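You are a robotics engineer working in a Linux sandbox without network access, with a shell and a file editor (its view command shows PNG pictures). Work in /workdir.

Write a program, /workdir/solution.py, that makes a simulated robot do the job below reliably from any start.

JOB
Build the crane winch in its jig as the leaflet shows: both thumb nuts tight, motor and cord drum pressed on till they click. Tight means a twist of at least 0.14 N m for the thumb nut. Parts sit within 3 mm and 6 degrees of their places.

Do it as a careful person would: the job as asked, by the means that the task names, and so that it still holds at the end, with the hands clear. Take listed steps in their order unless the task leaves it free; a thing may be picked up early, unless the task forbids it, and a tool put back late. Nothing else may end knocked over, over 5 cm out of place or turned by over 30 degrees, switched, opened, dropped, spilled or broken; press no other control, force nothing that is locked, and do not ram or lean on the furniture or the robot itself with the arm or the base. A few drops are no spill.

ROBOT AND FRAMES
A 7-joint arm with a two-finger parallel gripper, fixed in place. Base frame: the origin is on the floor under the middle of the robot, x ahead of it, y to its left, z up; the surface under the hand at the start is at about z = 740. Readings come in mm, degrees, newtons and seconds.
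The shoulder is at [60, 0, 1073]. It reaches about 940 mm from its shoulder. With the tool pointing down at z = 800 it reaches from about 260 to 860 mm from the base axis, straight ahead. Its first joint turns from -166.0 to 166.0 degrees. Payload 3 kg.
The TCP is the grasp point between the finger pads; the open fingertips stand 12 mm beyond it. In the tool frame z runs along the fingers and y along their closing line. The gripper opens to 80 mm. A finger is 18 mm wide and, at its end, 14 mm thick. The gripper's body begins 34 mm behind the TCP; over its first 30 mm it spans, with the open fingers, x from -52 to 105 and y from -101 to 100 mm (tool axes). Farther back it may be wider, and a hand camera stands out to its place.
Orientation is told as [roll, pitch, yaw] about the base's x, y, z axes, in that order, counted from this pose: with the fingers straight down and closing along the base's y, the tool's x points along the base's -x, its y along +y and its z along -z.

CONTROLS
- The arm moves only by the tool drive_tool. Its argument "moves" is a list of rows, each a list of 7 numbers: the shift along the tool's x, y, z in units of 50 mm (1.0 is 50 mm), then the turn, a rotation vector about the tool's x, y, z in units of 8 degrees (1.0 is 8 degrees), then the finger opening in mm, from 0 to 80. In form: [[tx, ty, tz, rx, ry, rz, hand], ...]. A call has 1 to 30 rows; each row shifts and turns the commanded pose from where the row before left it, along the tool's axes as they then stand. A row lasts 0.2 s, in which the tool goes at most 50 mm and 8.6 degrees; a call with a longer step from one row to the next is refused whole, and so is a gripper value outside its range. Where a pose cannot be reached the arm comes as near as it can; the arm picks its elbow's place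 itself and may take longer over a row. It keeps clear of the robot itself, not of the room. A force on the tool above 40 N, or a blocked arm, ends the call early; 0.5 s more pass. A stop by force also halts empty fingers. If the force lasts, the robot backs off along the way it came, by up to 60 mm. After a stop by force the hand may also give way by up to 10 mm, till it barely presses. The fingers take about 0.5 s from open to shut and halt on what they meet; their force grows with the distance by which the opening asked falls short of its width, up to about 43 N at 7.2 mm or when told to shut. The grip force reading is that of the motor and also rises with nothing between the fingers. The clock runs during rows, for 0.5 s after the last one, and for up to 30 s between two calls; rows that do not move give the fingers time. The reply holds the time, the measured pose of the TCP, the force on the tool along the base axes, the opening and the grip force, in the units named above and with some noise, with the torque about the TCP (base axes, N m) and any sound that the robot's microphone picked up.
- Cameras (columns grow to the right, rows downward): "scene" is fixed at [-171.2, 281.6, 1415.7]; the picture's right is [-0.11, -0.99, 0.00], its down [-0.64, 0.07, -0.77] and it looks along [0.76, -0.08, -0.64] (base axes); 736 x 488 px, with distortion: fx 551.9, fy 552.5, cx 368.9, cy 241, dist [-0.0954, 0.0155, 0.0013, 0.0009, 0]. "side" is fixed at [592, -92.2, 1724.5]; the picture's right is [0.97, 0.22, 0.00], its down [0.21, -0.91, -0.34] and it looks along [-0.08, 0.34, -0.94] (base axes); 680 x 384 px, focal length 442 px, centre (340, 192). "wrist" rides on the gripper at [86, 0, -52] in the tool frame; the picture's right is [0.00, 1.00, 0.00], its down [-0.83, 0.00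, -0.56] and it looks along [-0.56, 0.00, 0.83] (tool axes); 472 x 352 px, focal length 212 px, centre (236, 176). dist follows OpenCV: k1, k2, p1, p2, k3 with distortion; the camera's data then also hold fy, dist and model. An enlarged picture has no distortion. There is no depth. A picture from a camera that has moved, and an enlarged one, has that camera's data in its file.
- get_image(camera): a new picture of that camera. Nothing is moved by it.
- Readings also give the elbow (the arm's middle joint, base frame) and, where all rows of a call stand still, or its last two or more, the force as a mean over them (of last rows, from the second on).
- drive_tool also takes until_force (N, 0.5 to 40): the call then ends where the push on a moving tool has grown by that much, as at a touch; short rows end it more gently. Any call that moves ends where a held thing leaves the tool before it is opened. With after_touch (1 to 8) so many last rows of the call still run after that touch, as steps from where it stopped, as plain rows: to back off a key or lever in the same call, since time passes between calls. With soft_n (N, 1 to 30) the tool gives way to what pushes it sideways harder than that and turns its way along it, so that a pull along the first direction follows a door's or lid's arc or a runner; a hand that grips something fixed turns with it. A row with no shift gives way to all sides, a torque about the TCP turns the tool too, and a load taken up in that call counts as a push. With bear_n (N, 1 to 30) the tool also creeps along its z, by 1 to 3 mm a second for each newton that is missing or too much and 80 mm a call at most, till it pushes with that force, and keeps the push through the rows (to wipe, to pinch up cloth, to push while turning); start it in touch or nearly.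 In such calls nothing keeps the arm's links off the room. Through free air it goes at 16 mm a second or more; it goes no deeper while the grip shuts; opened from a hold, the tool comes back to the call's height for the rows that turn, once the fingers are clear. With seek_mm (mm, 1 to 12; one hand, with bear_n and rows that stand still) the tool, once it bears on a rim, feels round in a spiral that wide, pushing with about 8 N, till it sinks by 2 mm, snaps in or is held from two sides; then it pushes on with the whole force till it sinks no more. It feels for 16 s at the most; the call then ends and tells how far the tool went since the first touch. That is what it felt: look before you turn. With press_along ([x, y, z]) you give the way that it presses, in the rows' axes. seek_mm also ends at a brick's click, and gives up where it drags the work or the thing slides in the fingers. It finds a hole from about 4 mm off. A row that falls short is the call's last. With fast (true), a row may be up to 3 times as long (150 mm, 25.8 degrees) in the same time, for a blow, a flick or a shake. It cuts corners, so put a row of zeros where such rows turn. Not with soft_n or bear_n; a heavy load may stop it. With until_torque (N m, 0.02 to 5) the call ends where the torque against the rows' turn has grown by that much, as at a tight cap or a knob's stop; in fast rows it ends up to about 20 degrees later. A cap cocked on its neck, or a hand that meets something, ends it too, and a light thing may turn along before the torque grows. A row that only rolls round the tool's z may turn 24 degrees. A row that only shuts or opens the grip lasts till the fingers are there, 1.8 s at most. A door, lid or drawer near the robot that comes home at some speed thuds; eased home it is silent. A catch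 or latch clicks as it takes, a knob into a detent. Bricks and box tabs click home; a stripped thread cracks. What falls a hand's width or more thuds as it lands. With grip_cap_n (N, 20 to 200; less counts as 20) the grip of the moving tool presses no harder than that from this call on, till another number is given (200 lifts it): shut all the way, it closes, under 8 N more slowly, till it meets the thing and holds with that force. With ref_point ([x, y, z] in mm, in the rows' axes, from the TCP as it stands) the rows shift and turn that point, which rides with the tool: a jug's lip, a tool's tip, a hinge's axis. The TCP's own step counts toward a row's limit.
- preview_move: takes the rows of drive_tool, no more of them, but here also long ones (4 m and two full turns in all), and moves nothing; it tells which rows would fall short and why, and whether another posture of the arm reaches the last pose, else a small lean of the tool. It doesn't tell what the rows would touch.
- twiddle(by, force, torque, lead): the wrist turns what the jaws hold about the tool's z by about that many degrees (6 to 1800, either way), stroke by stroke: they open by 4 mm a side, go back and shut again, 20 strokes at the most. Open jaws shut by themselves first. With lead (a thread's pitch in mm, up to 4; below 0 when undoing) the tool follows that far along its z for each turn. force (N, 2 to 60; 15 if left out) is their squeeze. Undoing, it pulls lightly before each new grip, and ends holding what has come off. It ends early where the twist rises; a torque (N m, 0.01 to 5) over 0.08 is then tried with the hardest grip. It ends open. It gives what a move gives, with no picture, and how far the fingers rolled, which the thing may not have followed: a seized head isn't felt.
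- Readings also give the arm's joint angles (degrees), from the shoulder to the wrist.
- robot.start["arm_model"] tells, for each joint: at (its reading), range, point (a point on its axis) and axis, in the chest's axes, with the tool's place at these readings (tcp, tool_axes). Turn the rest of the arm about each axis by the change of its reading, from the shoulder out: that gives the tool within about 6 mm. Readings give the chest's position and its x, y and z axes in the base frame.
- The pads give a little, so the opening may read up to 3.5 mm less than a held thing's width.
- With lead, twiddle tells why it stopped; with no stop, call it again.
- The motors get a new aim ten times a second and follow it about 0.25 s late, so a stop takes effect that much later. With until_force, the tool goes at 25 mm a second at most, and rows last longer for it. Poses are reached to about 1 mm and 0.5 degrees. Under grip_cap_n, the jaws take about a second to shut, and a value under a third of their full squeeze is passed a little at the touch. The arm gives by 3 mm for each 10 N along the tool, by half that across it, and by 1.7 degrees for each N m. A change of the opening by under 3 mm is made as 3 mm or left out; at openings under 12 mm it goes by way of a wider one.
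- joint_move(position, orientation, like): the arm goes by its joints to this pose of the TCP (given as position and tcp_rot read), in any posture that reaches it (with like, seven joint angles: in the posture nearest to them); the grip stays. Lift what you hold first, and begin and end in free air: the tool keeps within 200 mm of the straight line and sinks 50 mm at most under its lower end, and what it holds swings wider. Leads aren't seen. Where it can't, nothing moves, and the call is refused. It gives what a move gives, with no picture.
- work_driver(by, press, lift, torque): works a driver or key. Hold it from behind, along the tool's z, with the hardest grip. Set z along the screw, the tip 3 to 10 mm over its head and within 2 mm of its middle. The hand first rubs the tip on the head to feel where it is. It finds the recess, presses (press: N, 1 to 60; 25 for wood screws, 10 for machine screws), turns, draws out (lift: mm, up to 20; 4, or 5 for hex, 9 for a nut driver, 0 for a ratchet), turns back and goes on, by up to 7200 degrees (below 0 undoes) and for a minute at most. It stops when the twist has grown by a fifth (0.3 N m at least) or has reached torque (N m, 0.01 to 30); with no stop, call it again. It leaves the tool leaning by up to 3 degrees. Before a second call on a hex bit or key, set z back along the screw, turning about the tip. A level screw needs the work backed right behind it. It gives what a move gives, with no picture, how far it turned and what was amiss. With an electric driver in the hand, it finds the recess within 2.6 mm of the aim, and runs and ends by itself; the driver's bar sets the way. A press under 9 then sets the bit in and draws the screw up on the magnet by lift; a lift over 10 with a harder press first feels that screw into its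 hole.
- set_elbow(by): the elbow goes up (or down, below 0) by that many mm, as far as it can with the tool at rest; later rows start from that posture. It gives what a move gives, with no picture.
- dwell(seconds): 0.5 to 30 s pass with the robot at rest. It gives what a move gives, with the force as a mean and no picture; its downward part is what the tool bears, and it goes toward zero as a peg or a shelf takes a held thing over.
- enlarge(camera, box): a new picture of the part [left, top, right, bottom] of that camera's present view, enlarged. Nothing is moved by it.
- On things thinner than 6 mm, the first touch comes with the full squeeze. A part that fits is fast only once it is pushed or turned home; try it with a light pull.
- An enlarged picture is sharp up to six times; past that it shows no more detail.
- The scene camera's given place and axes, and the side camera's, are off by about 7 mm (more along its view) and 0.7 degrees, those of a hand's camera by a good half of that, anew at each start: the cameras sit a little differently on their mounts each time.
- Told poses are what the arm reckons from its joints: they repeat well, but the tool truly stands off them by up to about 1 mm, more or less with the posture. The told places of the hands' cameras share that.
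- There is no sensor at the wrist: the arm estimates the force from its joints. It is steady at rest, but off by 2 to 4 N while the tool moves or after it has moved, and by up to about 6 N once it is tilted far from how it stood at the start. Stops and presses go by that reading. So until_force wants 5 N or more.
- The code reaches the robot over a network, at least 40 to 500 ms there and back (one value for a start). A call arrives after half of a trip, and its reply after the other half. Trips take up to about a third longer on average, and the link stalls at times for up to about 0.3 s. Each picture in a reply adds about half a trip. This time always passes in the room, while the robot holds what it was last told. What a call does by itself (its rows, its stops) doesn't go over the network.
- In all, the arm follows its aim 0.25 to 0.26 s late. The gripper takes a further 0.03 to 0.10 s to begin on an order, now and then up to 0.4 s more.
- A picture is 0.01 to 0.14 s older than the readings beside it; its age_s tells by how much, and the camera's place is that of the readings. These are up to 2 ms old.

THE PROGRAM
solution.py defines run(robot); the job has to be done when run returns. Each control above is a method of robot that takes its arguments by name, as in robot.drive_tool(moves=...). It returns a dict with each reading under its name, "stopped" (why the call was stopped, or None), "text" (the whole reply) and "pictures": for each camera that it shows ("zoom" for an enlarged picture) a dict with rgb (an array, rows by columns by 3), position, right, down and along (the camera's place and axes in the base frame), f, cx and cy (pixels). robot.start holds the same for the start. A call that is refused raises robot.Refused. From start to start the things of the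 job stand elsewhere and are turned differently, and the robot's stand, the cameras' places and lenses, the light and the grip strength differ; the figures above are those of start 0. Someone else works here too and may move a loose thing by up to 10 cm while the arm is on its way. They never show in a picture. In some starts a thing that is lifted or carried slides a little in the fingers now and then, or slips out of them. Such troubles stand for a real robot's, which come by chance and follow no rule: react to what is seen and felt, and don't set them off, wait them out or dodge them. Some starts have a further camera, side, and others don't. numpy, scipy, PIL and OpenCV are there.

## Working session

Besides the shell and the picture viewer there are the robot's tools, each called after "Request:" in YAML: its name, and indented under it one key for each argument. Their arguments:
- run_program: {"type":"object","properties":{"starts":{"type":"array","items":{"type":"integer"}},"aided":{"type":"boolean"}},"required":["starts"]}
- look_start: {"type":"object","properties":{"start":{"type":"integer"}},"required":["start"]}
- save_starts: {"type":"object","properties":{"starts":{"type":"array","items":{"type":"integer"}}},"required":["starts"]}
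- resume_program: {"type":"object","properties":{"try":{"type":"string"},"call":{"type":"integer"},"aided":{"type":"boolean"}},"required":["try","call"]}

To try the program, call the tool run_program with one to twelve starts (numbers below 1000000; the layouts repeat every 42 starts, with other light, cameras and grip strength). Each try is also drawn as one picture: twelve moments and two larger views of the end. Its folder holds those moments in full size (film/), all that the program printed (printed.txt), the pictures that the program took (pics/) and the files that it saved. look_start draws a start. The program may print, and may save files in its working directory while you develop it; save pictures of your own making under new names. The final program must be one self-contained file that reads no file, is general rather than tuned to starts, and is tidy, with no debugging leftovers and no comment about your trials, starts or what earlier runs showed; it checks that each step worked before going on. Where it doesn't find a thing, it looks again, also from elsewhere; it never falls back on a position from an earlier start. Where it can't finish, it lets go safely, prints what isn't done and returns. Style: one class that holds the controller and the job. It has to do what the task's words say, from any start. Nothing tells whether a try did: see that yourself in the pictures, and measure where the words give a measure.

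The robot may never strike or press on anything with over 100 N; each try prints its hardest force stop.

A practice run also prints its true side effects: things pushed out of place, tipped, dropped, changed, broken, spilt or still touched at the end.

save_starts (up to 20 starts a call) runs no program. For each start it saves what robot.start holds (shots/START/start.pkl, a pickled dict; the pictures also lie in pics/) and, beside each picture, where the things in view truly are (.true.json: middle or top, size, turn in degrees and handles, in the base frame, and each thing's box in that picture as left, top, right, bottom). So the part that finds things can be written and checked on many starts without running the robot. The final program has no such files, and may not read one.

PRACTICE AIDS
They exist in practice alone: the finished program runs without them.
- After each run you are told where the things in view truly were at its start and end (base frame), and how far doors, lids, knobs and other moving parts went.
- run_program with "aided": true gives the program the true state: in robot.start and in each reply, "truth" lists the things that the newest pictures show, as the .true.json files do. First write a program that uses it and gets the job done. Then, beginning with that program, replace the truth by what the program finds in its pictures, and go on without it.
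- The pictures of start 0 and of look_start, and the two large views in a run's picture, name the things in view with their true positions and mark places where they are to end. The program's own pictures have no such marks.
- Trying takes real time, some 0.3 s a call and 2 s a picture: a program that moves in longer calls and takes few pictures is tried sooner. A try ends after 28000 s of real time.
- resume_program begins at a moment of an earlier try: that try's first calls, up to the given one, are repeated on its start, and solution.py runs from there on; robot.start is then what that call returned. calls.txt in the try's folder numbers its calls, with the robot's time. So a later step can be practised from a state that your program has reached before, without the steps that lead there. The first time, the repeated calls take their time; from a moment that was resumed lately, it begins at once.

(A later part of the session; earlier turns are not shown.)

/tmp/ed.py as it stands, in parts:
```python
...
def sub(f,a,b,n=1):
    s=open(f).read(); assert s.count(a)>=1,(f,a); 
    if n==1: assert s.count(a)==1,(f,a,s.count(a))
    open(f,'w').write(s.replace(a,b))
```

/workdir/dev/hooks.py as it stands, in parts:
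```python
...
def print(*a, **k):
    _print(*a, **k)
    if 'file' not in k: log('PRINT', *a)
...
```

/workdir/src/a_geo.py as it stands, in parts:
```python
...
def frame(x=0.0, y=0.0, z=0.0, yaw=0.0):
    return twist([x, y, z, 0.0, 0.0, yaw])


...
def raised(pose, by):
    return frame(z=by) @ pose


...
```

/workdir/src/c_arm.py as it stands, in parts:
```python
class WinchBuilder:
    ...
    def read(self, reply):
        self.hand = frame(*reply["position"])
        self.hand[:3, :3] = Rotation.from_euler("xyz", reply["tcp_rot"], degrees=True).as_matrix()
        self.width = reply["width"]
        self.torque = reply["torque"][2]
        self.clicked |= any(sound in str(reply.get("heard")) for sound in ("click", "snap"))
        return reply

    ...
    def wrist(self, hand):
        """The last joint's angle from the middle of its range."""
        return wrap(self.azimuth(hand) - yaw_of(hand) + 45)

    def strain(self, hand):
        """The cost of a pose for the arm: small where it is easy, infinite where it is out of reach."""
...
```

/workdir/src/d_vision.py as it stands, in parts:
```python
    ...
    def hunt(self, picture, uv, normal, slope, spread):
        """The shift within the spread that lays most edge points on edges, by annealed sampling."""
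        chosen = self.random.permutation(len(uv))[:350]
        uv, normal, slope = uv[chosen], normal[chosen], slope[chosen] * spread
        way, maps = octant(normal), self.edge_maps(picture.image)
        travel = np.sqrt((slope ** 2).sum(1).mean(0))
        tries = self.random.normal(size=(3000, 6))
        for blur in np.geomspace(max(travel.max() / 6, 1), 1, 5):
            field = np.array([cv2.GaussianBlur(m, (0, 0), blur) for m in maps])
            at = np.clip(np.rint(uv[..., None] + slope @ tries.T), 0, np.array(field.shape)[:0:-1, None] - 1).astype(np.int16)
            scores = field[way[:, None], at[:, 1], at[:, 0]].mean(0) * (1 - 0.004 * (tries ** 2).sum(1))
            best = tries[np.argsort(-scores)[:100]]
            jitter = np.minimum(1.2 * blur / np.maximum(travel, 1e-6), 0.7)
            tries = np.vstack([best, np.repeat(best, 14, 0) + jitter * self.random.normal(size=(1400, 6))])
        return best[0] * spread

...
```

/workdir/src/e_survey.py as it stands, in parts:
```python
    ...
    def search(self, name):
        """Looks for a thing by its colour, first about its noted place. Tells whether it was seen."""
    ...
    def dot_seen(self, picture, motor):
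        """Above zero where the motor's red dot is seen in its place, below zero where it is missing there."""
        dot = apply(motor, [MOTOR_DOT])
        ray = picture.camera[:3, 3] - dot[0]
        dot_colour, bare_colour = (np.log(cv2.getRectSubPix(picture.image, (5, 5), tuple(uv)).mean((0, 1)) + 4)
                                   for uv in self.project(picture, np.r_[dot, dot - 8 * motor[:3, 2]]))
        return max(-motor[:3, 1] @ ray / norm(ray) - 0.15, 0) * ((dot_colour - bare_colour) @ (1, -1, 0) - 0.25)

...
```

```bash
cd /workdir && cat src/e_survey.py
```

```text
    # ------------------------------------------------------------------ finding things

    def overview(self, x, y=-215, yaw=90):
        """A wide picture from high over the near side of the mat."""
        view = self.floor @ frame(x, y, 270, yaw) @ lean(8)
        while self.strain(view) == np.inf and y < 0:
            y += 20
            view = self.floor @ frame(x, y, 270, yaw) @ lean(8)
        self.travel(view)
        return self.picture()

    def find_jig(self):
        """Finds the mat in the scene picture, then the jig on it; the jig gives the floor's frame."""
        scene = self.develop(self.robot.start["pictures"]["scene"])._replace(width=None)
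        rows, columns = np.nonzero(self.mat_in(self.chart(scene, self.labels(scene), self.floor, 10, 300)))
        middle = frame(10 * columns.mean() - 1500, 10 * rows.mean() - 1500) if len(rows) else frame(600)
        for aside in (0, 25, -25, 50, -50, 80, -80):
            heading = self.azimuth(middle) + aside
            self.floor = frame(*SHOULDER[:2], TABLE, heading) @ frame(570, yaw=-90)
            picture = self.overview(0, -190)
            for _, pose in self.spots("jig", picture):
                if abs(wrap(yaw_of(pose) - yaw_of(self.floor))) > 90:
                    pose = pose @ frame(yaw=180)
                motion, support = self.fit([(SHAPES["jig"], pose)], [picture], (6, 6, 0, 0, 0, 3), pose)
                if support > 0.5:
                    self.floor = self.pose["jig"] = motion @ pose
                    return
        raise RuntimeError("the jig was not found")

    def find_leaflet(self, pictures):
        """Finds the line at which the leaflet stands on the mat, and notes its leaning face."""
        charts = [self.chart(picture, self.labels(picture), self.floor) for picture in pictures]
        mat = np.any([self.mat_in(chart) for chart in charts], axis=0)
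        paper = np.any([chart == list(COLOURS).index("grey") for chart in charts], axis=0) & ~mat
        rows, columns = np.nonzero(mat[:-3] & paper[3:])
        x, y = 2.0 * columns - 500, 2.0 * rows - 497
        lines = product(np.linspace(-0.4, 0.4, 81), range(70, 290, 2))
        slope, start = max(lines, key=lambda line: (np.abs(y - line[0] * x - line[1]) < 3).sum())
        x = np.arange(-400, 400, 10)
        behind = np.clip((slope * x + start + 520) / 2, 0, 499).astype(int)
        x = x[~cv2.erode(np.uint8(mat), np.ones((5, 9)))[behind, (x + 500) // 2].astype(bool)]
        face = [(a, slope * a + start + z * LEAFLET_SLOPE, z) for a in x for z in range(0, 280, 10)]
        self.leaflet = apply(self.floor, np.reshape(face, (-1, 3)))

    def take_stock(self, pictures):
        """Notes the rough places of the loose things that the pictures show, and returns their names."""
        seen = []
        for name in LOOKS:
            if name in ("jig", self.held, *self.built):
                continue
            blanked = [n for n in self.pose if n in ("jig", "tray", *self.on_tray, *self.built) and name != "tray"]
            spots = sorted((s for p in pictures for s in self.spots(name, p, blanked)), key=lambda s: -s[0])
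            if name == NUTS[1] and NUTS[0] in seen:
                spots = [s for s in spots if norm(s[1][:2, 3] - self.pose[NUTS[0]][:2, 3]) > 18]
            if spots and spots[0][0] > 1.4:
                self.note(name, spots[0][1])
                seen.append(name)
        return seen

    def note(self, name, pose):
        if name == "tray" and abs(wrap(yaw_of(pose) - yaw_of(self.floor))) > 90:
            pose = pose @ frame(yaw=180)
        self.pose[name] = pose
        if name == "tray":
            self.pose.update({part: pose @ TRAY_SLOTS[part] for part in self.on_tray})

    def calibrate(self):
        """Feels the jig's height, then works out from views of it how the camera sits on its mount."""
        self.opening = 20
        self.travel(self.floor @ frame(0, 0, 45, 90))
        self.drive(self.floor @ frame(0, 0, 28, 90), step=6)
        if not self.touch(self.floor @ frame(0, 0, 12, 90), step=1):
            raise RuntimeError("the jig was not felt where it was seen")
        level = self.hand[2, 3] - 22
        self.opening = 80
        self.drive(raised(self.aim, 40), rest=0)
        sights = []
        for yaw, pitch in ((0, 15), (45, 0), (90, 10), (135, 0), (180, 15)):
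            self.travel(self.floor @ frame(yaw=yaw) @ frame(10 + 2 * pitch, 0, 115) @ lean(pitch))
            picture = self.picture(self.points_of("jig"))
            motion, support = self.fit([(SHAPES["jig"], self.floor)], [picture], (6, 6, 5, 0.6, 0.6, 1), self.floor)
            if support > 0.5:
                sights.append((picture.camera, motion @ self.floor))
        if len(sights) < 3:
            raise RuntimeError("the jig could not be measured")
        marks = np.array(list(product((-80, 80), (-80, 80), (10,))))

        def misses(v):
            jig = frame(v[6], v[7], level, v[8])
            gaps = [apply(camera @ twist(v) @ inv(camera) @ seen, marks) - apply(jig, marks) for camera, seen in sights]
            return np.r_[np.ravel(gaps), v[:3] / 10, v[3:6]]

        v = least_squares(misses, np.r_[np.zeros(6), self.floor[:2, 3], yaw_of(self.floor)], loss="soft_l1").x
        self.mount_error = twist(v)
        self.floor = self.pose["jig"] = frame(v[6], v[7], level, v[8])

    def survey(self):
        self.find_jig()
        pictures = [self.overview(x) for x in (-170, 190)]
        self.find_leaflet(pictures)
        self.calibrate()
        self.find_leaflet(pictures)
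        self.take_stock(pictures)

    def search(self, name):
        """Looks for a thing by its colour, first about its noted place. Tells whether it was seen."""
        wanted = "tray" if name in self.on_tray else name
        views = [(-170, -215), (190, -215), (0, -215), (-280, -120), (280, -120), (0, -330)]
        if wanted in self.pose:
            views.insert(0, apply(inv(self.floor), self.pose[wanted][:3, 3])[:2] - (0, 110))
        self.opening = 80
        return any(wanted in self.take_stock([self.overview(x, min(y, -100))]) for x, y in views)

    # ------------------------------------------------------------------ finding a part in any attitude

    def look_at(self, points, pitch, shunned=()):
        """A picture of the points, with about that pitch and with a yaw well away from the shunned ones."""
        options = []
        for yaw, leaning in product(range(0, 360, 20), (0, 15, 30, 40)):
            hand = frame(*points.mean(0), yaw) @ lean(leaning) @ frame(*-apply(MOUNT, (0, 0, 250)))
            alike = sum(max(100 - abs(wrap(yaw - other)), 0) / 10 for other in shunned)
            options.append((abs(leaning - pitch) / 8 + alike, hand, 80))
        cost, *choice = self.cheapest(options, 25)
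        if cost < 100:
            self.opening = 80
            self.travel(choice[0])
        return self.picture(points)

    @staticmethod
    def shrunk(picture, point, grain):
        """The picture with so many pixels to the mm at that point; teeth and ribs melt into plain rims."""
        k = min(grain * norm(picture.camera[:3, 3] - point) / picture.f, 1)
        image = cv2.resize(cv2.GaussianBlur(picture.image, (0, 0), 0.7 / k), None, fx=k, fy=k)
        return picture._replace(f=picture.f * k, centre=(picture.centre + 0.5) * k - 0.5, image=image)

    def clues(self, name, picture):
        """Maps of what speaks for a lost part: the edges that no known thing explains, and its colour."""
        maps = np.array(self.edge_maps(picture.image))
        uv, normal, _, _ = self.edges(picture, self.scenery(self.pose, shapes=TOOTHLESS), [], np.eye(4))
        for at, along, way in zip(uv, normal[:, ::-1] * (3, -3), octant(normal)):
            for k in (way - 1, way, way + 1):
                cv2.line(maps[k % 8], np.int32(np.rint(at + along)), np.int32(np.rint(at - along)), 0.15, 2)
        colour = np.float32(self.labels(picture) == list(COLOURS).index(PAINT.get(name, "grey")))
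        maps = [cv2.GaussianBlur(m, (0, 0), 1.2) - 0.25 for m in maps] + [0.3 * (colour - cv2.blur(colour, (70, 70)))]
        return picture, np.pad(maps, ((0, 0), (200, 200), (200, 200)))

    def match(self, name, views, poses, shifts, others=()):
        """Moves each pose by the shift that suits the clues best. Returns (score, pose), the best first."""
        found = []
        for pose in poses:
            places = apply(pose, MIDDLES[name]) + np.r_[[np.zeros(3)], shifts]
            sunk = shifts[:, 2] + apply(pose, CLOUDS[name])[:, 2].min() < self.floor[2, 3] - 3
            scores = 0.0075 * pose[2, 2] * (name not in REVERSIBLE) - 1.0 * sunk
            for picture, maps in views:
                uv, normal, _, _ = self.edges(picture, [(TOOTHLESS[name], pose)], others, pose)
                at = self.project(picture, places)
                uv, at = uv - at[0], np.rint(np.clip(at[1:], 0, picture.image.shape[1::-1]) + 200).astype(int)
                pixels, back = np.unique(at @ (1, maps.shape[2]), return_inverse=True)
                probes = np.c_[np.r_[octant(normal), np.full(len(uv), 8)], np.rint(np.r_[uv, 0.7 * uv][:, ::-1])]
                probes = (probes @ maps.strides // maps.itemsize).astype(int)
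                scores += maps.take(pixels[:, None] + probes, mode="clip").sum(1)[back] / (len(uv) + 15) / len(views)
            found.append((scores.max(), frame(*shifts[scores.argmax()]) @ pose))
        twins = [self.pose[other] for other in self.pose if SHAPES[other] == SHAPES[name]]
        return sorted((f for f in found if all(norm((f[1] - twin)[:3] @ (*MIDDLES[name], 1)) > 8 for twin in twins)),
                      key=lambda f: -f[0]) or [(-1.0, poses[0])]

    def recognise(self, name, pictures, point, reach, height):
        """Tries a part in all attitudes in a block about the point; where it has a height, refines the best."""
        grain, centred = 0.75 if name in PLATES else 1.5, frame(*-MIDDLES[name])
        views = [self.clues(name, self.shrunk(picture, point, grain)) for picture in pictures]
        found = self.match(name, views, [frame(*point) @ attitude @ centred for attitude in attitudes(name)],
                           grid(reach, height, 2 / grain))
        others = self.scenery(self.near(point), shapes=TOOTHLESS)
        for count, tries, angle in ((20, 0, 0), (8, 12, 4), (4, 12, 2)) if height else ():
            turns = [np.zeros(3), *self.random.normal(0, angle * grain, (tries, 3))]
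            poses = [pose @ inv(centred) @ twist([0, 0, 0, *turn]) @ centred
                     for _, pose in found[:count] for turn in turns]
            found = self.match(name, views, poses, grid(4 - angle / 2, 6 - angle, 1 / grain), others)
        return found

    def dot_seen(self, picture, motor):
        """Above zero where the motor's red dot is seen in its place, below zero where it is missing there."""
        dot = apply(motor, [MOTOR_DOT])
        ray = picture.camera[:3, 3] - dot[0]
        dot_colour, bare_colour = (np.log(cv2.getRectSubPix(picture.image, (5, 5), tuple(uv)).mean((0, 1)) + 4)
                                   for uv in self.project(picture, np.r_[dot, dot - 8 * motor[:3, 2]]))
        return max(-motor[:3, 1] @ ray / norm(ray) - 0.15, 0) * ((dot_colour - bare_colour) @ (1, -1, 0) - 0.25)

    def inspect(self, name, point):
        """Views a spot from three sides. Returns how clearly the part is seen there, and its pose."""
        size, points = np.ptp(CLOUDS[name], axis=0).max(), self.obstacles()
        around = points[norm(points[:, :2] - point[:2], axis=1) < 35, 2]
        height = min(around.max(initial=self.floor[2, 3]) - self.floor[2, 3] + min(size, 40), 84) / 2
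        point = np.r_[point[:2], self.floor[2, 3] + height]
        pictures, yaws = [], []
        for _ in range(3):
            pictures.append(self.look_at(point + grid(1, 1, 1) * (size / 2 + 10, size / 2 + 10, height), 0, yaws))
            yaws.append(yaw_of(self.hand))
        score, pose = self.recognise(name, pictures, point, 16, height)[0]
        pictures, turn = [self.shrunk(picture, point, 2.2) for picture in pictures], 90 / size
        pose = self.fit([(TOOTHLESS[name], pose)], pictures, (0.7, 0.7, 0.7, turn, turn, turn),
                        pose @ frame(*MIDDLES[name]), self.scenery(self.near(point)))[0] @ pose
        if name == "motor":
            pose = max(pose, pose @ frame(yaw=180), key=lambda p: sum(self.dot_seen(picture, p) for picture in pictures))
        tilt, heading = tilt_of(pose), frame(yaw=np.degrees(np.arctan2(pose[1, 2], pose[0, 2])))
        spin = frame(yaw=yaw_of(inv(heading @ lean(tilt)) @ pose) * (name in KEYED))
        if name in REVERSIBLE and tilt > 90:
            tilt, heading = 180 - tilt, heading @ frame(yaw=180)
        if abs(wrap(4 * tilt)) / 4 < max(150 / size, 1.5):
            tilt = 90 * round(tilt / 90)
        return score, frame(*apply(pose, MIDDLES[name])) @ heading @ lean(tilt) @ spin @ frame(*-MIDDLES[name])

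    def comb(self, name):
        """Combs the mat for a part that may lie in any attitude, beginning where it was last."""
        self.astray.add(name)
        self.on_tray = [part for part in self.on_tray if part != name]
        last = apply(self.pose.pop(name, self.floor), MIDDLES[name])
        cells = [apply(self.floor, (x, y, 15)) for x in range(-325, 326, 130) for y in (-200, -70, 60, 170)]
        cells = [np.r_[last[:2], cells[0][2]], *sorted(cells, key=lambda cell: norm(cell - last))]
        reach = 60 + 0.4 * np.ptp(CLOUDS[name], axis=0).max()
        best, inspected = self.inspect(name, last), [last]
        for count, (pitch, cell) in enumerate(product((30, 15), cells)):
            if best[0] > max(0.26 - 0.006 * count, 0.15):
                break
            picture = self.look_at(cell + grid(reach, 0, reach), pitch, [yaw_of(self.hand)] * (pitch < 30))
            guesses, allowed = self.recognise(name, [picture], cell, 68, 0), len(inspected) + 2
            for score, pose in guesses[:40]:
                point = apply(pose, MIDDLES[name])
                fresh = all(norm((point - other)[:2]) > 12 for other in inspected)
                clear = norm((self.leaflet - point)[:, :2], axis=1).min(initial=99) > 5
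                if fresh and clear and score > (0.05 if name in PLATES else 0.17) and best[0] < 0.26 \
                        and len(inspected) < allowed:
                    best = max(best, self.inspect(name, point), key=lambda found: found[0])
                    inspected.append(point)
        if best[0] < 0.15:
            raise LookupError(f"the {name} was not found")
        self.pose[name] = best[1]
        if name != "case" and self.entered(name, best[1]):
            self.pose[name] = raised(self.seat(name), best[1][2, 3] - self.seat(name)[2, 3])
```

```bash
cd /workdir && cat src/f_handle.py
```

```text
    # ------------------------------------------------------------------ choosing a grip

    def seat(self, name):
        return self.pose["jig" if name == "case" else "case"] @ SEATS[name][0]

    def cheapest(self, options, comfort, name=None):
        """Of the options (cost, hand, opening, ...) the one that costs least with strain and crowding added."""
        options = [(cost + self.strain(hand) + self.strain(raised(hand, 40)) / 2
                    + abs(self.wrist(hand) - self.wrist(self.hand)) / 300, hand, *more) for cost, hand, *more in options]
        best, points = (np.inf,), self.obstacles(name)
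        for cost, hand, opening, *more in sorted(options, key=lambda option: option[0]):
            if cost >= best[0]:
                break
            gap = self.clearance(hand, opening, points)
            cost += (max(comfort - gap, 0) / 4) ** 2 + 100 * max(1.5 - gap, 0)
            if cost < best[0] and not self.blocked(hand, opening, name):
                best = (cost, hand, opening, *more)
        return best

    def choose_seating(self, name, in_hand, width):
        """The cost and the part's pose for the best way to seat a part that is held so."""
        seat, options = self.seat(name), []
        if tilt_of(in_hand) < (70 if name in SLENDER else 42):
            for yaw in (0,) if name in KEYED else ANY_YAW:
                pose = seat if name in KEYED else seat @ frame(yaw=yaw + yaw_of(in_hand))
                options.append((0.5 * np.cos(np.radians(yaw)) ** 2, pose @ inv(in_hand), width + 6, pose))
        best = self.cheapest(options, 5, name)
        return best[0], best[-1]

    @staticmethod
    def righting(in_hand):
        """The hand's pitch that stands the held part most nearly upright on the table."""
        return lean(np.clip(np.degrees(np.arctan2(-in_hand[0, 2], in_hand[2, 2])), *PITCH_RANGE))

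    def upright_grips(self, name):
        """Grips for a part that stands upright, as (cost, the part's pose, the hand's pose, width)."""
        for grip in GRIPS[name]:
            for yaw, pitch in product(grip.yaws, (0, 10, -10, 20, 30, 40)):
                hold = frame(grip.x, 0, grip.z + 9 * abs(np.sin(np.radians(pitch))), yaw) @ lean(pitch) @ frame(z=12)
                cost = grip.cost + 1.5 * bool(pitch) + (pitch / 20) ** 2
                yield cost, self.pose[name], self.pose[name] @ hold, grip.width

    def tumbled_grips(self, name):
        """The same for a part in any attitude: the pads' lowest corners reach some way below the point they take."""
        ends = [self.pose[name]] + [self.pose[name] @ frame(*2 * MIDDLES[name]) @ lean(180)] * (name in REVERSIBLE)
        for pose, grip in product(ends, TUMBLED_GRIPS[name]):
            for point in (pose @ frame(grip.x, 0, grip.z, yaw) for yaw in grip.yaws):
                slant, roll = np.degrees(np.arctan2(point[2, 0], point[2, 2])), abs(point[2, 1])
                pitches = {*PITCH_RANGE, -12, 0, 15, 30, np.clip(-slant, *PITCH_RANGE)} if roll < 0.35 else ()
                for pitch, depth in product(pitches, (12, 8, 5.5, 2.7)):
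                    slope = np.sin(np.radians(pitch))
                    hand = point @ lean(slant) @ frame(z=9 * abs(slope) * (1 - abs(slope)) - depth)
                    hand = hand @ lean(pitch) @ frame(-9 * slope, 0, 12)
                    if not self.blocked(hand, grip.width + 5, name):
                        cost = 16 + grip.cost - depth / 2 + 20 * roll + (pitch / 30) ** 2 + ((pitch + slant) / 40) ** 2
                        yield cost, pose, hand, grip.width

    def choose_grip(self, name):
        """The hand's pose, its opening and the width held, for the best grip on a resting part."""
        kinds = [(self.upright_grips, 0, (16, 9))] * int(tilt_of(self.pose[name]) < 1)
        for grips, lift, plays in kinds + [(self.tumbled_grips, 2.5, (12, 5))]:
            options, seatings = [], {}
            for cost, pose, hand, width in grips(name):
                in_hand = inv(hand) @ pose
                if distance(PALM, apply(in_hand, CLOUDS[name])) < 3:
                    continue
                key = (width, *np.round(in_hand[:3, 0 if name in KEYED else 2:], 1).ravel())
                if key not in seatings:
                    via_table = 60 + tilt_of(self.righting(in_hand) @ in_hand) / 2 if lift else np.inf
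                    seatings[key] = min(self.choose_seating(name, in_hand, width)[0], via_table)
                options += [(cost + seatings[key] + extra, raised(hand, lift), width + play, width, hand, pose)
                            for extra, play in enumerate(plays)]
            cost, *choice = self.cheapest(options, 10, name)
            if cost < (250 if lift else 100):
                _, opening, width, hand, self.pose[name] = choice
                return hand, opening, width
        raise RuntimeError(f"the hand cannot get at the {name}")

    # ------------------------------------------------------------------ picking up and putting down

    def locate(self, name, slack):
        """Measures an upright thing that rests within some mm of its noted place."""
        if name in self.on_tray and slack > 2:
            group, pose = ["tray", *self.on_tray], self.pose["tray"]
            picture = self.picture(self.points_of("tray"))
            motion, support = self.fit(self.scenery(group), [picture], (slack, slack, 0.7, 0, 0, slack / 2), pose)
            if support < 0.3:
                raise RuntimeError("the tray is not where it was")
            self.note("tray", motion @ pose)
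        if name in self.on_tray or name in self.astray:
            slack = 1
        pose, fits = self.pose[name], []
        picture = self.picture(self.points_of(name))
        others = self.scenery(["tray", *self.on_tray] if name in self.on_tray else self.built, but=[name])
        for turn in (0, 180) if name in PLATES and slack > 2 else (0,):
            start = pose @ frame(yaw=turn)
            spread = (slack, slack, 0.4 if name in SHAFTS else 1, 0, 0, 2 * slack if name in KEYED else 5)
            motion, support = self.fit([(SHAPES[name], start)], [picture], spread, start, others)
            fits.append((support, motion @ start))
        support, pose = max(fits, key=lambda f: f[0])
        if support > 0.3:
            self.pose[name] = pose
        elif name not in self.astray:
            raise RuntimeError(f"the {name} is not where it was")

    def approach(self, name):
        """Brings the open hand over a part and measures it there. Returns the hand's pose and the width to hold."""
        for count in range(4):
            grasp, self.opening, width = self.choose_grip(name)
            above = raised(grasp, self.points_of(name)[:, 2].max() + 40 - grasp[2, 3])
            if count and (np.abs(untwist(inv(above) @ self.hand)) < 12).all():
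                break
            self.travel(above)
            if tilt_of(self.pose[name]) > 1:
                break
            self.locate(name, 5)
        return grasp, width

    def pick(self, name):
        """Closes the fingers on a part where it rests."""
        grasp, width = self.approach(name)
        hold = inv(self.pose[name]) @ grasp
        self.drive(raised(grasp, 20), step=15, rest=0)
        self.touch(grasp, force=10, step=5)
        if self.hand[2, 3] > grasp[2, 3] + 2.5:
            raise RuntimeError(f"the fingers met something beside the {name}")
        if tilt_of(self.pose[name]) < 1:
            self.locate(name, 1)
        self.settle((self.pose[name] @ hold)[:3, 3], np.zeros(3), 0.9)
        self.set_fingers(0)
        if not max(width - 4, 1.5) < self.width < width + 4:
            raise RuntimeError(f"the fingers missed the {name}")
        self.held, self.grip_width, self.clicked = name, self.width, False
        centring = frame(y=-(inv(self.hand) @ self.pose[name] @ hold)[1, 3])
        self.taken = self.in_hand = centring @ inv(self.hand) @ self.pose[name]
        self.on_tray = [part for part in self.on_tray if part != name]
        self.astray.add(name)

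    def holds(self):
        return self.width > self.grip_width - 2.2

    def check_hold(self, picture):
        """Measures how the part lies in the fingers: as it was taken, pushed aside, or slid down."""
        pose, fits = picture.hand @ self.taken, []
        pivot = pose @ frame(*inv(self.taken)[:3, 3], -yaw_of(self.taken))
        for doubt, spread in ((0, (0.3, 0.7, 0.7, 1, 0.4, 1.5)), (0.1, (0.05, 0.7, 3, 1, 6, 2)),
                              (0.15, (1.5, 0.7, 0.3, 1, 3, 2))):
            motion, support = self.fit([(SHAPES[self.held], pose)], [picture], spread, pivot)
            if support > 0.35:
                fits.append((support - doubt, doubt, inv(picture.hand) @ motion @ pose))
            if support > 0.8:
                break
        if fits:
            _, doubt, self.in_hand = max(fits, key=lambda f: f[0])
            if doubt:
                self.taken = self.in_hand

    def withdraw(self):
        """Lets go, and takes the hand up and away."""
        if self.held:
            self.pose[self.held], self.held = self.hand @ self.in_hand, None
        if self.opening == 0:
            self.set_fingers(self.width + 9)
        self.drive(raised(self.aim, 45), step=15)

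    def put_down(self):
        """Sets the held part down on a free spot of the mat, as upright as the hand can turn it."""
        points, options = self.obstacles(), []
        room = np.ptp(CLOUDS[self.held], axis=0).max() / 2 + 50
        spots = [apply(self.floor, (x, y, 0)) for x in range(-280, 281, 35) for y in range(-150, 71, 30)]
        spots.sort(key=lambda spot: max(room - norm((points - spot)[:, :2], axis=1).min(), 0)
                   + abs(norm((spot - SHOULDER)[:2]) - 520) / 15 + norm(spot - self.hand[:3, 3]) / 30)
        for (rank, spot), yaw in product(enumerate(spots[:4]), ANY_YAW):
            hand = frame(yaw=yaw) @ self.righting(self.in_hand)
            load = apply(hand @ self.in_hand, CLOUDS[self.held])
            lowest = min(load[:, 2].min(), apply(hand, [(-9, 0, -12), (9, 0, -12)])[:, 2].min())
            hand = frame(*spot - (*load.mean(0)[:2], lowest - 3)) @ hand
            gap = distance(SHAPES[self.held], apply(inv(hand @ self.in_hand), points))
            options.append((rank / 3 + max(30 - gap, 0), hand, self.width + 9))
        cost, *choice = self.cheapest(options, 15)
        if cost < np.inf:
            self.drive(raised(self.aim, 25), step=8, rest=0)
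            self.travel(raised(choice[0], 10))
            self.touch(raised(choice[0], -15), step=2)
```

```bash
cd /workdir && cat src/g_seat.py src/h_job.py src/z_run.py
```

```text
    # ------------------------------------------------------------------ setting in place

    def sight(self, name):
        """Measures both the held part and what takes it."""
        base = [part for part in ("case", "bridge") if part in self.built] or ["jig"]
        mouth = raised(self.seat(name), SEATS[name][1] - 8)[:3, 3]
        wide = self.picture(self.points_of(base[0]))
        near = self.picture(np.vstack([apply(self.hand @ self.in_hand, CLOUDS[name]), mouth]))
        self.check_hold(near)
        held = (SHAPES[name], near.hand @ self.in_hand)
        others = [held, *self.scenery(self.built, but=base)]
        spread = (0.8, 0.8, 0.6, 0.1, 0.1, 0.5)
        motion, support = self.fit(self.scenery(base), [near, wide], spread, self.pose[base[0]], others)
        if support > 0.3:
            for part in self.built or base:
                self.pose[part] = motion @ self.pose[part]
        return near

    def axle_lean(self, name, picture):
        """How far the top of the shaft that takes this part stands aside of its foot."""
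        axle = AXLES[name]
        foot, top = self.seat(axle), (0, 0, SHAPES[axle][-1].z1)
        others = [(SHAPES[name], picture.hand @ self.in_hand), *self.scenery(self.built, but=[axle])]
        motion, support = self.fit([(SHAPES[axle], foot)], [picture], (0.15, 0.15, 0, 1, 1, 0), foot, others)
        return (apply(motion @ foot, top) - apply(foot, top))[:2] * (support > 0.5)

    def gap(self, name):
        """How far the held part is above its seat."""
        return (inv(self.seat(name)) @ self.hand @ self.in_hand)[2, 3]

    def feel_about(self):
        """Presses the held part on what stops it and feels round for the hole."""
        down = [float(v) for v in -self.hand[2, :3] * TOOL_AXES[:3]]
        self.run_rows([self.row(np.zeros(6))] * 3, self.aim, bear_n=9, seek_mm=2.5, press_along=down)
        self.aim = self.hand

    def entered(self, name, pose):
        """Tells whether a part at this pose is in its hole or on its pin."""
        off = inv(self.seat(name)) @ pose
        return (norm(apply(off, MIDDLES[name])[:2] - MIDDLES[name][:2]) < 2.5 and -4 < off[2, 3] < SEATS[name][1] - 1.3
                and tilt_of(off) < (2 if name in PLATES else 10) and (name not in KEYED or abs(yaw_of(off)) < 6))

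    def lower(self, name, aside):
        """Lowers the held part by touch, first where it stands, then toward its seat. Tells whether it went in."""
        _, entry, rest = SEATS[name]
        if self.gap(name) > entry - 4:
            self.touch(raised(self.aim, entry - 5 - self.gap(name)), step=1.2)
        if self.gap(name) > entry - 2.5 and name not in NUTS:
            return False
        home = frame(*-aside, -self.gap(name) - 4) @ self.aim
        for force in (6, 9, 12):
            self.touch(raised(home, self.aim[2, 3] - home[2, 3] - 2), home, force=force, step=2.5)
            if self.gap(name) < rest:
                break
        else:
            self.feel_about()
        # A nut that has begun to take its thread would lift the whole case with it.
        inside = self.gap(name) < (entry - 1.3 if name in NUTS else rest)
        return inside and (name not in PRESSED or self.press_home(name))

    def press_home(self, name):
        """Presses the held part down. Tells whether it has clicked."""
        for force in (15, 22, 30):
            if not self.clicked:
                self.touch(raised(self.aim, -self.gap(name) - 14), force=force, step=1.5)
        return self.clicked

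    def insert(self, name):
        """Takes the held part to its seat; where it catches on a rim, lifts it and tries a little aside."""
        if self.entered(name, self.pose[name]) and self.lower(name, np.zeros(2)):
            return
        self.drive(raised(self.aim, 25), step=5)
        cost, pose = self.choose_seating(name, self.in_hand, self.grip_width)
        if cost > 100:
            raise RuntimeError(f"the {name} has to be gripped anew")
        entry, turn = SEATS[name][1], inv(self.seat(name)) @ pose

        def over(height, aside=(0, 0)):
            return frame(*aside, height) @ self.seat(name) @ turn @ inv(self.in_hand)

        if not self.travel(over(entry + (38 if name in AXLES else 12))):
            raise RuntimeError(f"the {name} was held up on its way")
        picture = self.sight(name)
        lean_aside = self.axle_lean(name, picture) if name in AXLES and name != "bridge" else np.zeros(2)
        for peck in PECKS:
            aside = lean_aside + apply(frame(yaw=yaw_of(self.aim)), (*peck, 0))[:2]
            if self.gap(name) < entry + 2:
                self.drive(raised(self.aim, entry + 6 - self.gap(name)), step=4, rest=0)
            self.drive(over(entry + 2.5, aside), step=6)
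            self.sight(name)
            if norm(untwist(inv(over(0)) @ self.aim)[3:]) > 1 or not entry + 1 < self.gap(name) < entry + 5:
                self.drive(over(entry + 7, aside), over(entry + 2.5, aside), step=3)
            self.settle((frame(*aside) @ self.seat(name))[:3, 3], self.in_hand[:3, 3], 0.25)
            if self.lower(name, aside):
                return
        raise RuntimeError(f"the {name} does not go in")

    def check_seat(self, name):
        """Makes sure by a look that a part that was let go sits in its place."""
        pose, seat = self.pose[name], self.seat(name)
        pose[2, 3] = seat[2, 3]
        spread = (0.7, 0.7, 1.5, 0.7, 0.7, 0.7 if name in KEYED else 5)
        picture = self.picture(self.points_of(name))
        motion, support = self.fit([(SHAPES[name], pose)], [picture], spread, pose, self.scenery(self.built))
        pose = motion @ pose
        if support < 0.3 or norm(pose[:3, 3] - seat[:3, 3]) > 3 or tilt_of(pose) > 5:
            raise RuntimeError(f"the {name} is not seen in its place")
        self.pose[name] = seat if name == "bridge" else pose

    # ------------------------------------------------------------------ the thumb nuts

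    def roll(self, angle, step=23):
        """Rows that turn the hand clockwise, seen from above, and then rest."""
        count = int(np.ceil(abs(angle) / step))
        return [self.row(np.array([0, 0, 0, 0, 0, -angle / count]))] * count + [self.row(np.zeros(6))]

    def run_down(self, axis, strokes):
        """Spins a nut down its stud with a light grip on its top, so that the fingers pass over the socket."""
        start = axis @ frame(z=23.5, yaw=self.wrist(axis) + STROKE / 2)
        self.opening = 28
        self.travel(raised(start, 15))
        self.drive(start, step=5)
        self.settle(start[:3, 3], np.zeros(3), 0.6)
        for _ in range(strokes):
            start, rows = self.aim, []
            for self.opening, angle in ((16, STROKE), (28, -STROKE)):
                rows += [self.row(np.zeros(6))] + self.roll(angle)
            if not self.run_rows(rows, start) or self.width < 24:
                return

    def nip_up(self, axis):
        """Turns a nut on with the hardest grip, in short strokes beside the socket. Tells whether it is tight."""
        start = min((axis @ frame(z=19, yaw=yaw + 15) for yaw in (0, 180)), key=lambda hand: abs(self.wrist(hand)))
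        self.drive(raised(start, 4.5), start, step=5)
        stops = 0
        for torque in TWISTS:
            self.drive(start)
            self.set_fingers(0)
            if self.width < 16:
                raise RuntimeError("a thumb nut is not on its stud")
            stops += not self.run_rows(self.roll(30, 5), self.aim @ frame(yaw=-30), until_torque=torque)
            self.set_fingers(28)
            if stops == 2:
                return True
        return False

    def tighten(self, name):
        """Screws down a nut that sits on its stud, till it is tight."""
        axis = self.seat(name)
        axis[:2, 3] = self.pose[name][:2, 3]
        strokes = round((self.pose[name][2, 3] - axis[2, 3]) / PITCH * 360 / STROKE)
        for strokes in (strokes, 3, 3, 6, 6):
            self.run_down(axis, strokes)
            if self.nip_up(axis):
                self.pose[name] = axis
                return self.withdraw()
        raise RuntimeError(f"the {name} does not get tight")

    # ------------------------------------------------------------------ the job

    def free_hand(self):
        """After a mishap, sets down what the fingers still hold and withdraws."""
        if self.held and self.holds():
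            with suppress(RuntimeError):
                self.put_down()
        self.withdraw()

    def mount(self, name):
        """Does one step of the leaflet. After a mishap it looks for the part and goes on from where that is."""
        for mishaps in range(10):
            if mishaps or name not in self.pose:
                if name in self.astray or mishaps > 2 or not self.search(name):
                    self.comb(name)
            entered = name in self.astray and self.entered(name, self.pose[name])
            if entered and name not in NUTS and self.pose[name][2, 3] < self.seat(name)[2, 3] + 1.8:
                return
            try:
                if not (entered and name in NUTS):
                    self.pick(name)
                    self.insert(name)
                    self.withdraw()
                if name in NUTS:
                    self.tighten(name)
                return self.check_seat(name)
            except RuntimeError as mishap:
                print(f"Trying again: {mishap}.")
                self.free_hand()
        raise LookupError(f"no way was found to mount the {name}")

    def build(self):
        try:
            self.survey()
            for name in SEATS:
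                self.mount(name)
                self.built.append(name)
            print("The winch is built.")
        except (LookupError, RuntimeError, self.robot.Refused) as trouble:
            print(f"Stopped: {trouble}. Not done: {', '.join(name for name in SEATS if name not in self.built)}.")
        self.free_hand()



def run(robot):
    WinchBuilder(robot).build()
```

```bash
cd /workdir && ls dev && cat dev/mk.sh dev/hooks.py dev/whole.py dev/quick.py dev/x.py dev/sum.sh dev/lg.sh dev/ed.py
```

```text
P1.pkl
P2.pkl
P3.pkl
P4.pkl
base0.py
base1.py
camu.py
col.py
drops.py
ed.py
f1.py
f2.py
f3.py
f4.py
finder.py
fitd.py
geo.py
hooks.py
lg.sh
m1.png
m2.png
mk.sh
models_dev.py
mont.py
off.py
pk.py
qs.py
quick.py
rect.py
slide.py
sum.sh
t1.py
t2.py
t3.py
t4.py
t5.py
t6.py
tr.py
whole.py
x.py
#!/bin/bash
# usage: mk.sh exp.py  -> solution.py = sources + hooks + experiment ; mk.sh final -> sources only
cd /workdir
if [ "$1" = final ]; then cat src/[a-z]_*.py > solution.py; else cat src/[a-y]_*.py dev/hooks.py $1 > solution.py; fi
python -m pyflakes solution.py 2>/dev/null | grep -v 'redefinition\|imported but' ; python -m py_compile solution.py


# ======================= DEV HOOKS =======================
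import pickle, glob, time
np.set_printoptions(suppress=True, linewidth=200)
LOGF = open('log.txt', 'w')
NCALL = [0]
NFIT = [0]
def log(*a):
    print(*a, file=LOGF, flush=True)
def R(x, n=1): return np.round(np.asarray(x, float), n).tolist()
class Spy:
    def __init__(s, robot): s._r = robot; s.start = robot.start; s.Refused = robot.Refused; s.w = None
    def __getattr__(s, k):
        f = getattr(s._r, k)
        def g(**kw):
            NCALL[0] += 1
            r = f(**kw)
            if 'position' in r:
                o = {a: b for a, b in kw.items() if a != 'moves'}
                p = apply(inv(s.w.floor), r['position'])
                extra = {a: b for a, b in r.items() if a not in ('stopped','text','t','position','tcp_rot','force','torque','width','gripper_force','joint angles','elbow','chest position','chest axes','pictures','truth','mean force',"joints allow a turn about the tool's z of")}
                log(f"#{NCALL[0]} t{r['t']:.0f} {k[:5]} n{len(kw.get('moves', []))}", o or '', 'p', R(p, 2), R(np.array(r['tcp_rot']) - [0, 0, yaw_of(s.w.floor)]), 'F', r['force'], 'T', r['torque'][2], 'w', r['width'], 'g', r['gripper_force'], 'j3/7', r['joint angles'][2], r['joint angles'][6], (r['stopped'] or '')[:70], {a: str(b)[:60] for a, b in extra.items() if not a.startswith('stopped in')} or '')
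                if k != 'drive_tool' or kw.get('bear_n'): log('    TEXT', ' | '.join(l for l in r['text'].split('\n') if not l.startswith(('t:','position','tcp_rot','force','width','gripper','joint','elbow','chest'))))
            if r.get('heard'): log('    HEARD', r['heard'])
            if 'truth' in r and 'pictures' in r and r['pictures']:
                w = s.w; now = {}
                for t in r['truth']:
                    c = np.array(t['centre'], float)
                    if w.held and TRUE[w.held] == t['name'] and norm(c - w.hand[:3, 3]) < 45:
                        mid = (CLOUDS[w.held].min(0) + CLOUDS[w.held].max(0)) / 2
                        log('    TRUE in hand', R(apply(inv(w.hand), c)), 'tilt', t['tilt'], 'mine', R(apply(w.in_hand, mid)), 'tilt', R(tilt_of(w.hand @ w.in_hand)))
                        continue
                    old = SEEN.setdefault(t['name'], [])
                    key = np.r_[c, t['tilt'] / 3]
                    if all(norm(key - o) > 3 for o in old):
                        old.append(key)
                        if len(old) > (2 if t['name'] in ('thumb nut', 'short shaft') else 1): log('    TRUE moved', t['name'], R(apply(inv(w.floor), c)), 'yaw', R(wrap(t['yaw'] - yaw_of(w.floor))), 'tilt', t['tilt'])
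            return r
        return g
SEEN = {}
TRUE = {'case': 'winch case', 'bridge': 'bridge plate', 'left shaft': 'short shaft', 'middle shaft': 'short shaft', 'left nut': 'thumb nut', 'right nut': 'thumb nut', 'motor': 'winch motor', 'drum': 'cord drum', **{k: k for k in ('long shaft', 'red gear', 'green gear', 'white gear', 'spacer')}}
def overlay(w, pic, body, others=(), k=1.0):
    im = np.clip(pic.image, 0, 255).astype('u1')[..., ::-1].copy()
    uv, n, _, _ = w.edges(pic, body, others, np.eye(4))
    if len(uv):
        off, cl = w.nearest_edges(pic.image, uv, n, 1.5)
        for a, o, c in zip(uv, off, cl):
            cv2.circle(im, tuple(np.round(a * 16).astype(int)), 10, (255, 255, 0) if abs(o) < 1 and c > .4 else (255, 0, 255), -1, cv2.LINE_AA, 4)
    return im[::-1, ::-1].copy()
_fit = WinchBuilder.fit
def fit(self, body, pictures, spread, pivot, others=()):
    motion, support = _fit(self, body, pictures, spread, pivot, others)
    NFIT[0] += 1
    nm = '+'.join(next((k for k, v in [*SHAPES.items(), *TOOTHLESS.items()] if v is s), '?') for s, _ in body)[:40]
    P = inv(self.floor) @ motion @ body[0][1]
    log(f'   fit{NFIT[0]} {nm} q={support:.2f} d', R(untwist(inv(pivot) @ motion @ pivot), 2), 'at', R(P[:3, 3], 2), R(yaw_of(P)), 'tilt', R(tilt_of(P)))
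    cv2.imwrite(f'f{NFIT[0]:03d}.jpg', overlay(self, pictures[-1], [(s, motion @ p) for s, p in body], others))
    pickle.dump(dict(body=[([(type(x).__name__, *x) for x in s], p) for s, p in body], others=[([(type(x).__name__, *x) for x in s], p) for s, p in others],
        pictures=[tuple(p._replace(image=cv2.imencode('.png', np.clip(p.image + .5, 0, 255).astype('u1'))[1])) for p in pictures], spread=spread, pivot=pivot, mount=self.mount_error, motion=motion, floor=self.floor), open(f'f{NFIT[0]:03d}.pkl', 'wb'))
    return motion, support
WinchBuilder.fit = fit
def save(w, tag):
    pickle.dump({k: v for k, v in w.__dict__.items() if k not in ('robot', 'reply', 'survey', 'mount')}, open(f'state_{tag.replace(" ", "_")}.pkl', 'wb'))
    log(f'=== STATE {tag} after call {NCALL[0]}')
def make(robot, state=None):
    spy = Spy(robot); w = WinchBuilder(spy); spy.w = w
    if state:
        w.__dict__.update(pickle.load(open(glob.glob('/workdir/runs/' + state)[0], 'rb'))); w.read(robot.start); w.aim = w.hand
    return w

def traced(fn):
    f = getattr(WinchBuilder, fn)
    def g(self, *a, **k):
        log(f'>> {fn}', *[x for x in a if isinstance(x, str)])
        out = f(self, *a, **k)
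        log(f'<< {fn}', *[x for x in a if isinstance(x, str)], out if isinstance(out, (bool, np.bool_, float, list)) else '', f'gap {self.gap(a[0]):.1f}' if fn in ('insert', 'press_home') else '')
        if fn == 'comb': log('   FOUND', a[0], told(self, a[0], self.pose[a[0]]))
        if fn == 'mount': self.built.append(a[0]); save(self, a[0]); self.built.pop()
        if fn == 'survey': save(self, 'survey')
        return out
    setattr(WinchBuilder, fn, g)
for fn in ('survey', 'mount', 'pick', 'insert', 'press_home', 'check_seat', 'search', 'put_down', 'take_stock', 'tighten', 'comb'): traced(fn)
def packed(p): return tuple(p._replace(image=cv2.imencode('.png', np.clip(p.image + .5, 0, 255).astype('u1'))[1]))
def told(w, name, pose): return f"at {R(apply(inv(w.floor) @ pose, MIDDLES[name]))} tilt {tilt_of(pose):.1f} yaw {wrap(yaw_of(pose) - yaw_of(w.floor)):.0f}"
_recognise = WinchBuilder.recognise
def recognise(self, name, pictures, point, reach, height):
    t = time.process_time(); out = _recognise(self, name, pictures, point, reach, height)
    log(f'   REC r{NCALL[0]} {name} {"3d" if height else "scan"} {R(apply(inv(self.floor), point), 0)} score {out[0][0]:.2f}', told(self, name, out[0][1]), f'{time.process_time() - t:.1f}s')
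    pickle.dump(dict(name=name, pictures=[packed(p) for p in pictures], args=(point, reach, height), pose=dict(self.pose), floor=self.floor, mount=self.mount_error, leaflet=self.leaflet, built=list(self.built), on_tray=list(self.on_tray), out=out[:5]), open(f'r{NCALL[0]:03d}.pkl', 'wb'))
    cv2.imwrite(f'r{NCALL[0]:03d}.jpg', np.hstack([overlay(self, p, [(TOOTHLESS[name], out[0][1])]) for p in pictures]))
    return out
WinchBuilder.recognise = recognise
_choose = WinchBuilder.choose_grip
def choose_grip(self, name):
    t = time.process_time()
    if name in self.astray: save(self, f'grip{NCALL[0]}')
    out = _choose(self, name); h = out[0]
    if name in self.astray: log(f'   GRIP {name}', told(self, name, self.pose[name]), f'pitch {-np.degrees(np.arcsin(h[2, 0])):.0f} roll {np.degrees(np.arcsin(h[2, 1])):.0f} wrist {self.wrist(h):.0f} in-hand tilt {tilt_of(inv(h) @ self.pose[name]):.0f}', 'hold', R(apply(inv(self.pose[name]), h[:3, 3])), out[1:], f'{time.process_time() - t:.1f}s')
    return out
WinchBuilder.choose_grip = choose_grip
_print = print
def print(*a, **k):
    _print(*a, **k)
    if 'file' not in k: log('PRINT', *a)
_picture = WinchBuilder.picture
def picture(self, points=None):
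    p = _picture(self, points)
    if points is None:
        pickle.dump((tuple(p._replace(image=cv2.imencode('.png', np.clip(p.image + .5, 0, 255).astype('u1'))[1])), self.mount_error, self.floor, self.pose), open(f'o{NCALL[0]:03d}.pkl', 'wb'))
    return p
WinchBuilder.picture = picture
def quick_nuts():
    def tighten(self, name): return True
    WinchBuilder.tighten = tighten
    _s = WinchBuilder.check_seat
    WinchBuilder.check_seat = lambda self, name: True if name in NUTS else _s(self, name)
def finish(w):
    """the job from a saved state on"""
    w.survey = lambda: None
    _m = w.mount
    done = list(w.built)
    def mount(name):
        if name in done: w.built.remove(name); return True
        return _m(name)
    w.mount = mount
    w.build()
def run(robot):
    make(robot).build()
def run(robot):
    quick_nuts()
    make(robot).build()
def run(robot):
    w=make(robot); why={}
    for r in (380,570,740):
        base=frame(*SHOULDER[:2],TABLE,10)@frame(r)
        w.travel(raised(base,150))
        for pitch in (-45,-25,25,45,65):
            row=''
            for yaw in range(-180,180,15):
                goal=base@frame(0,0,45 if pitch in(-45,65) else 15,yaw)@lean(pitch)
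                poses=[w.aim]+w.line(w.aim,raised(goal,100),60)[::-3][::-1]+[goal]
                t=robot.preview_move(moves=[w.row(untwist(inv(a)@b)) for a,b in zip(poses,poses[1:])])['text']
                ok='every row is in reach' in t
                if not ok: why[(r,pitch,yaw)]=t
                row+=('o' if ok else '.')+('' if w.strain(goal)<np.inf else "'")+' '*(1+(w.strain(goal)<np.inf))
            print(r,f'{pitch:4}',row)
    for k in list(why)[::9]: print(k,why[k][:230].replace('\n',' | '))
#!/bin/bash
# one-paragraph summary per run folder
for d in /workdir/runs/$1*/; do echo "== $(basename $d): $(tail -1 $d/calls.txt | cut -c1-14) | $(cat $d/printed.txt | cut -c1-150 | tail -2)"
python - $d <<'PY'
import sys,re
out=[];pecks=0;cur='';last=''
for l in open(sys.argv[1]+'log.txt'):
    l=l.strip()
    if l.startswith('#'):
        last=l.split()[0]
        if "'until_force': 6.0" in l and 'n' in l: pecks+=1
        if 'seek_mm' in l: out.append(f'seek({cur}){last}')
        if 'stopped' in l and 'as much as was asked' not in l and 'until_force' not in l: out.append(f'STOP{last}:'+l[l.index('stopped'):][:70])
        if 'out of reach' in l: out.append(f'reach{last}')
        m=re.search(r' g ([\d.]+)',l)
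        if cur=='case' and m and float(m[1])>10 and not any(o.startswith('grip') for o in out): out.append('grip'+m[1])
    if l.startswith('>> mount'): cur=l[9:]
    if l.startswith('>> insert'): pecks=0
    if l.startswith('<< insert') and (pecks>1 or 'False' in l): out.append(f'{l[3:]} x{pecks}')
    if re.match(r'<< (pick|seated|press_home|tighten|mount).*False',l) and 'insert' not in l: out.append(l[3:]+last)
    if l.startswith(('>> search','>> put_down')): out.append(l[3:]+last)
    if l.startswith('NIP'): out.append(l)
    if l.startswith('HEARD') and not(cur in('motor','drum') and 'snap' in l): out.append(l+last)
print("   ","; ".join(out).replace("stopped in row","row").replace("the held thing left the tool; the commanded pose is","LEFT")[:700])
PY
done
#!/bin/bash
# compact log view: lg.sh RUN [grep-pattern]
f=$(ls -d /workdir/runs/$1*/ | head -1)log.txt
cat $f | sed 's/j3\/7.*stopped in/STOP/; s/ j3\/7[^a-z{]*//; s/, /,/g; s/: the force on the tool changed.*//; s/drive //' | grep -E "${2:-.}" | cut -c1-${3:-150}
import re
def sub(f,a,b,n=1):
    s=open(f).read(); assert s.count(a)>=1,(f,a); 
    if n==1: assert s.count(a)==1,(f,a,s.count(a))
    open(f,'w').write(s.replace(a,b))
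```

```bash
cd /workdir && python - <<'E'
exec(open('dev/ed.py').read())
sub('src/d_vision.py',"""            at = np.clip(np.rint(uv[..., None] + slope @ tries.T), 0, np.array(field.shape)[:0:-1, None] - 1).astype(np.int16)
""","""            last = np.array(field.shape)[:0:-1, None] - 1
            at = np.clip(np.rint(uv[..., None] + slope @ tries.T), 0, last).astype(np.int16)
""")
sub('src/e_survey.py',"""            pose = max(pose, pose @ frame(yaw=180), key=lambda p: sum(self.dot_seen(picture, p) for picture in pictures))
""","""            pose = max(pose, pose @ frame(yaw=180), key=lambda motor: sum(self.dot_seen(p, motor) for p in pictures))
""")
sub('src/f_handle.py',"""        options = [(cost + self.strain(hand) + self.strain(raised(hand, 40)) / 2
                    + abs(self.wrist(hand) - self.wrist(self.hand)) / 300, hand, *more) for cost, hand, *more in options]
""","""        wrist = self.wrist(self.hand)
        options = [(cost + self.strain(hand) + self.strain(raised(hand, 40)) / 2 + abs(self.wrist(hand) - wrist) / 300,
                    hand, *more) for cost, hand, *more in options]
""")
E
cat > dev/sum.sh <<'E'
#!/bin/bash
# one-paragraph summary per run folder
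for d in /workdir/runs/$1*/; do echo "== $(basename $d): $(tail -1 $d/calls.txt | cut -c1-14) | $(cat $d/printed.txt | cut -c1-150 | tail -1)"
python - $d <<'PY'
import sys,re
out=[];pecks=0;cur='';last=''
for l in open(sys.argv[1]+'log.txt'):
    l=l.strip()
    if l.startswith('#'):
        last=l.split()[0]
        if "'until_force': 6.0" in l and 'n' in l: pecks+=1
        if 'seek_mm' in l: out.append(f'seek({cur}){last}')
        if 'stopped' in l and 'as much as was asked' not in l and 'until_force' not in l and 'until_torque' not in l: out.append(f'STOP{last}:'+l[l.index('stopped'):][:70])
        if 'out of reach' in l: out.append(f'reach{last}')
        m=re.search(r' g ([\d.]+)',l)
        if cur=='case' and m and float(m[1])>10 and not any(o.startswith('grip') for o in out): out.append('grip'+m[1])
    if l.startswith('>> mount'): cur=l[9:]
    if l.startswith('>> insert'): pecks=0
    if l.startswith('<< insert') and pecks>2: out.append(f'{l[3:]} x{pecks}')
    if l.startswith(('>> search','>> put_down','>> comb')): out.append(l[3:]+last)
    if l.startswith(('NIP','FOUND')): out.append(l)
    if l.startswith('PRINT Try'): out.append(l[20:]+last)
    if l.startswith('HEARD') and not(cur in('motor','drum') and 'snap' in l): out.append(l+last)
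print("   ","; ".join(out).replace("stopped in row","row").replace("the held thing left the tool; the commanded pose is","LEFT")[:int(sys.argv[2]) if len(sys.argv)>2 else 900])
PY
done
E
awk 'length>120{print FILENAME": "FNR}' src/*; dev/mk.sh dev/quick.py; ls runs | tail -5
```

```text
028_start7
028_start8
028_start9
029_start7
030_start7
```

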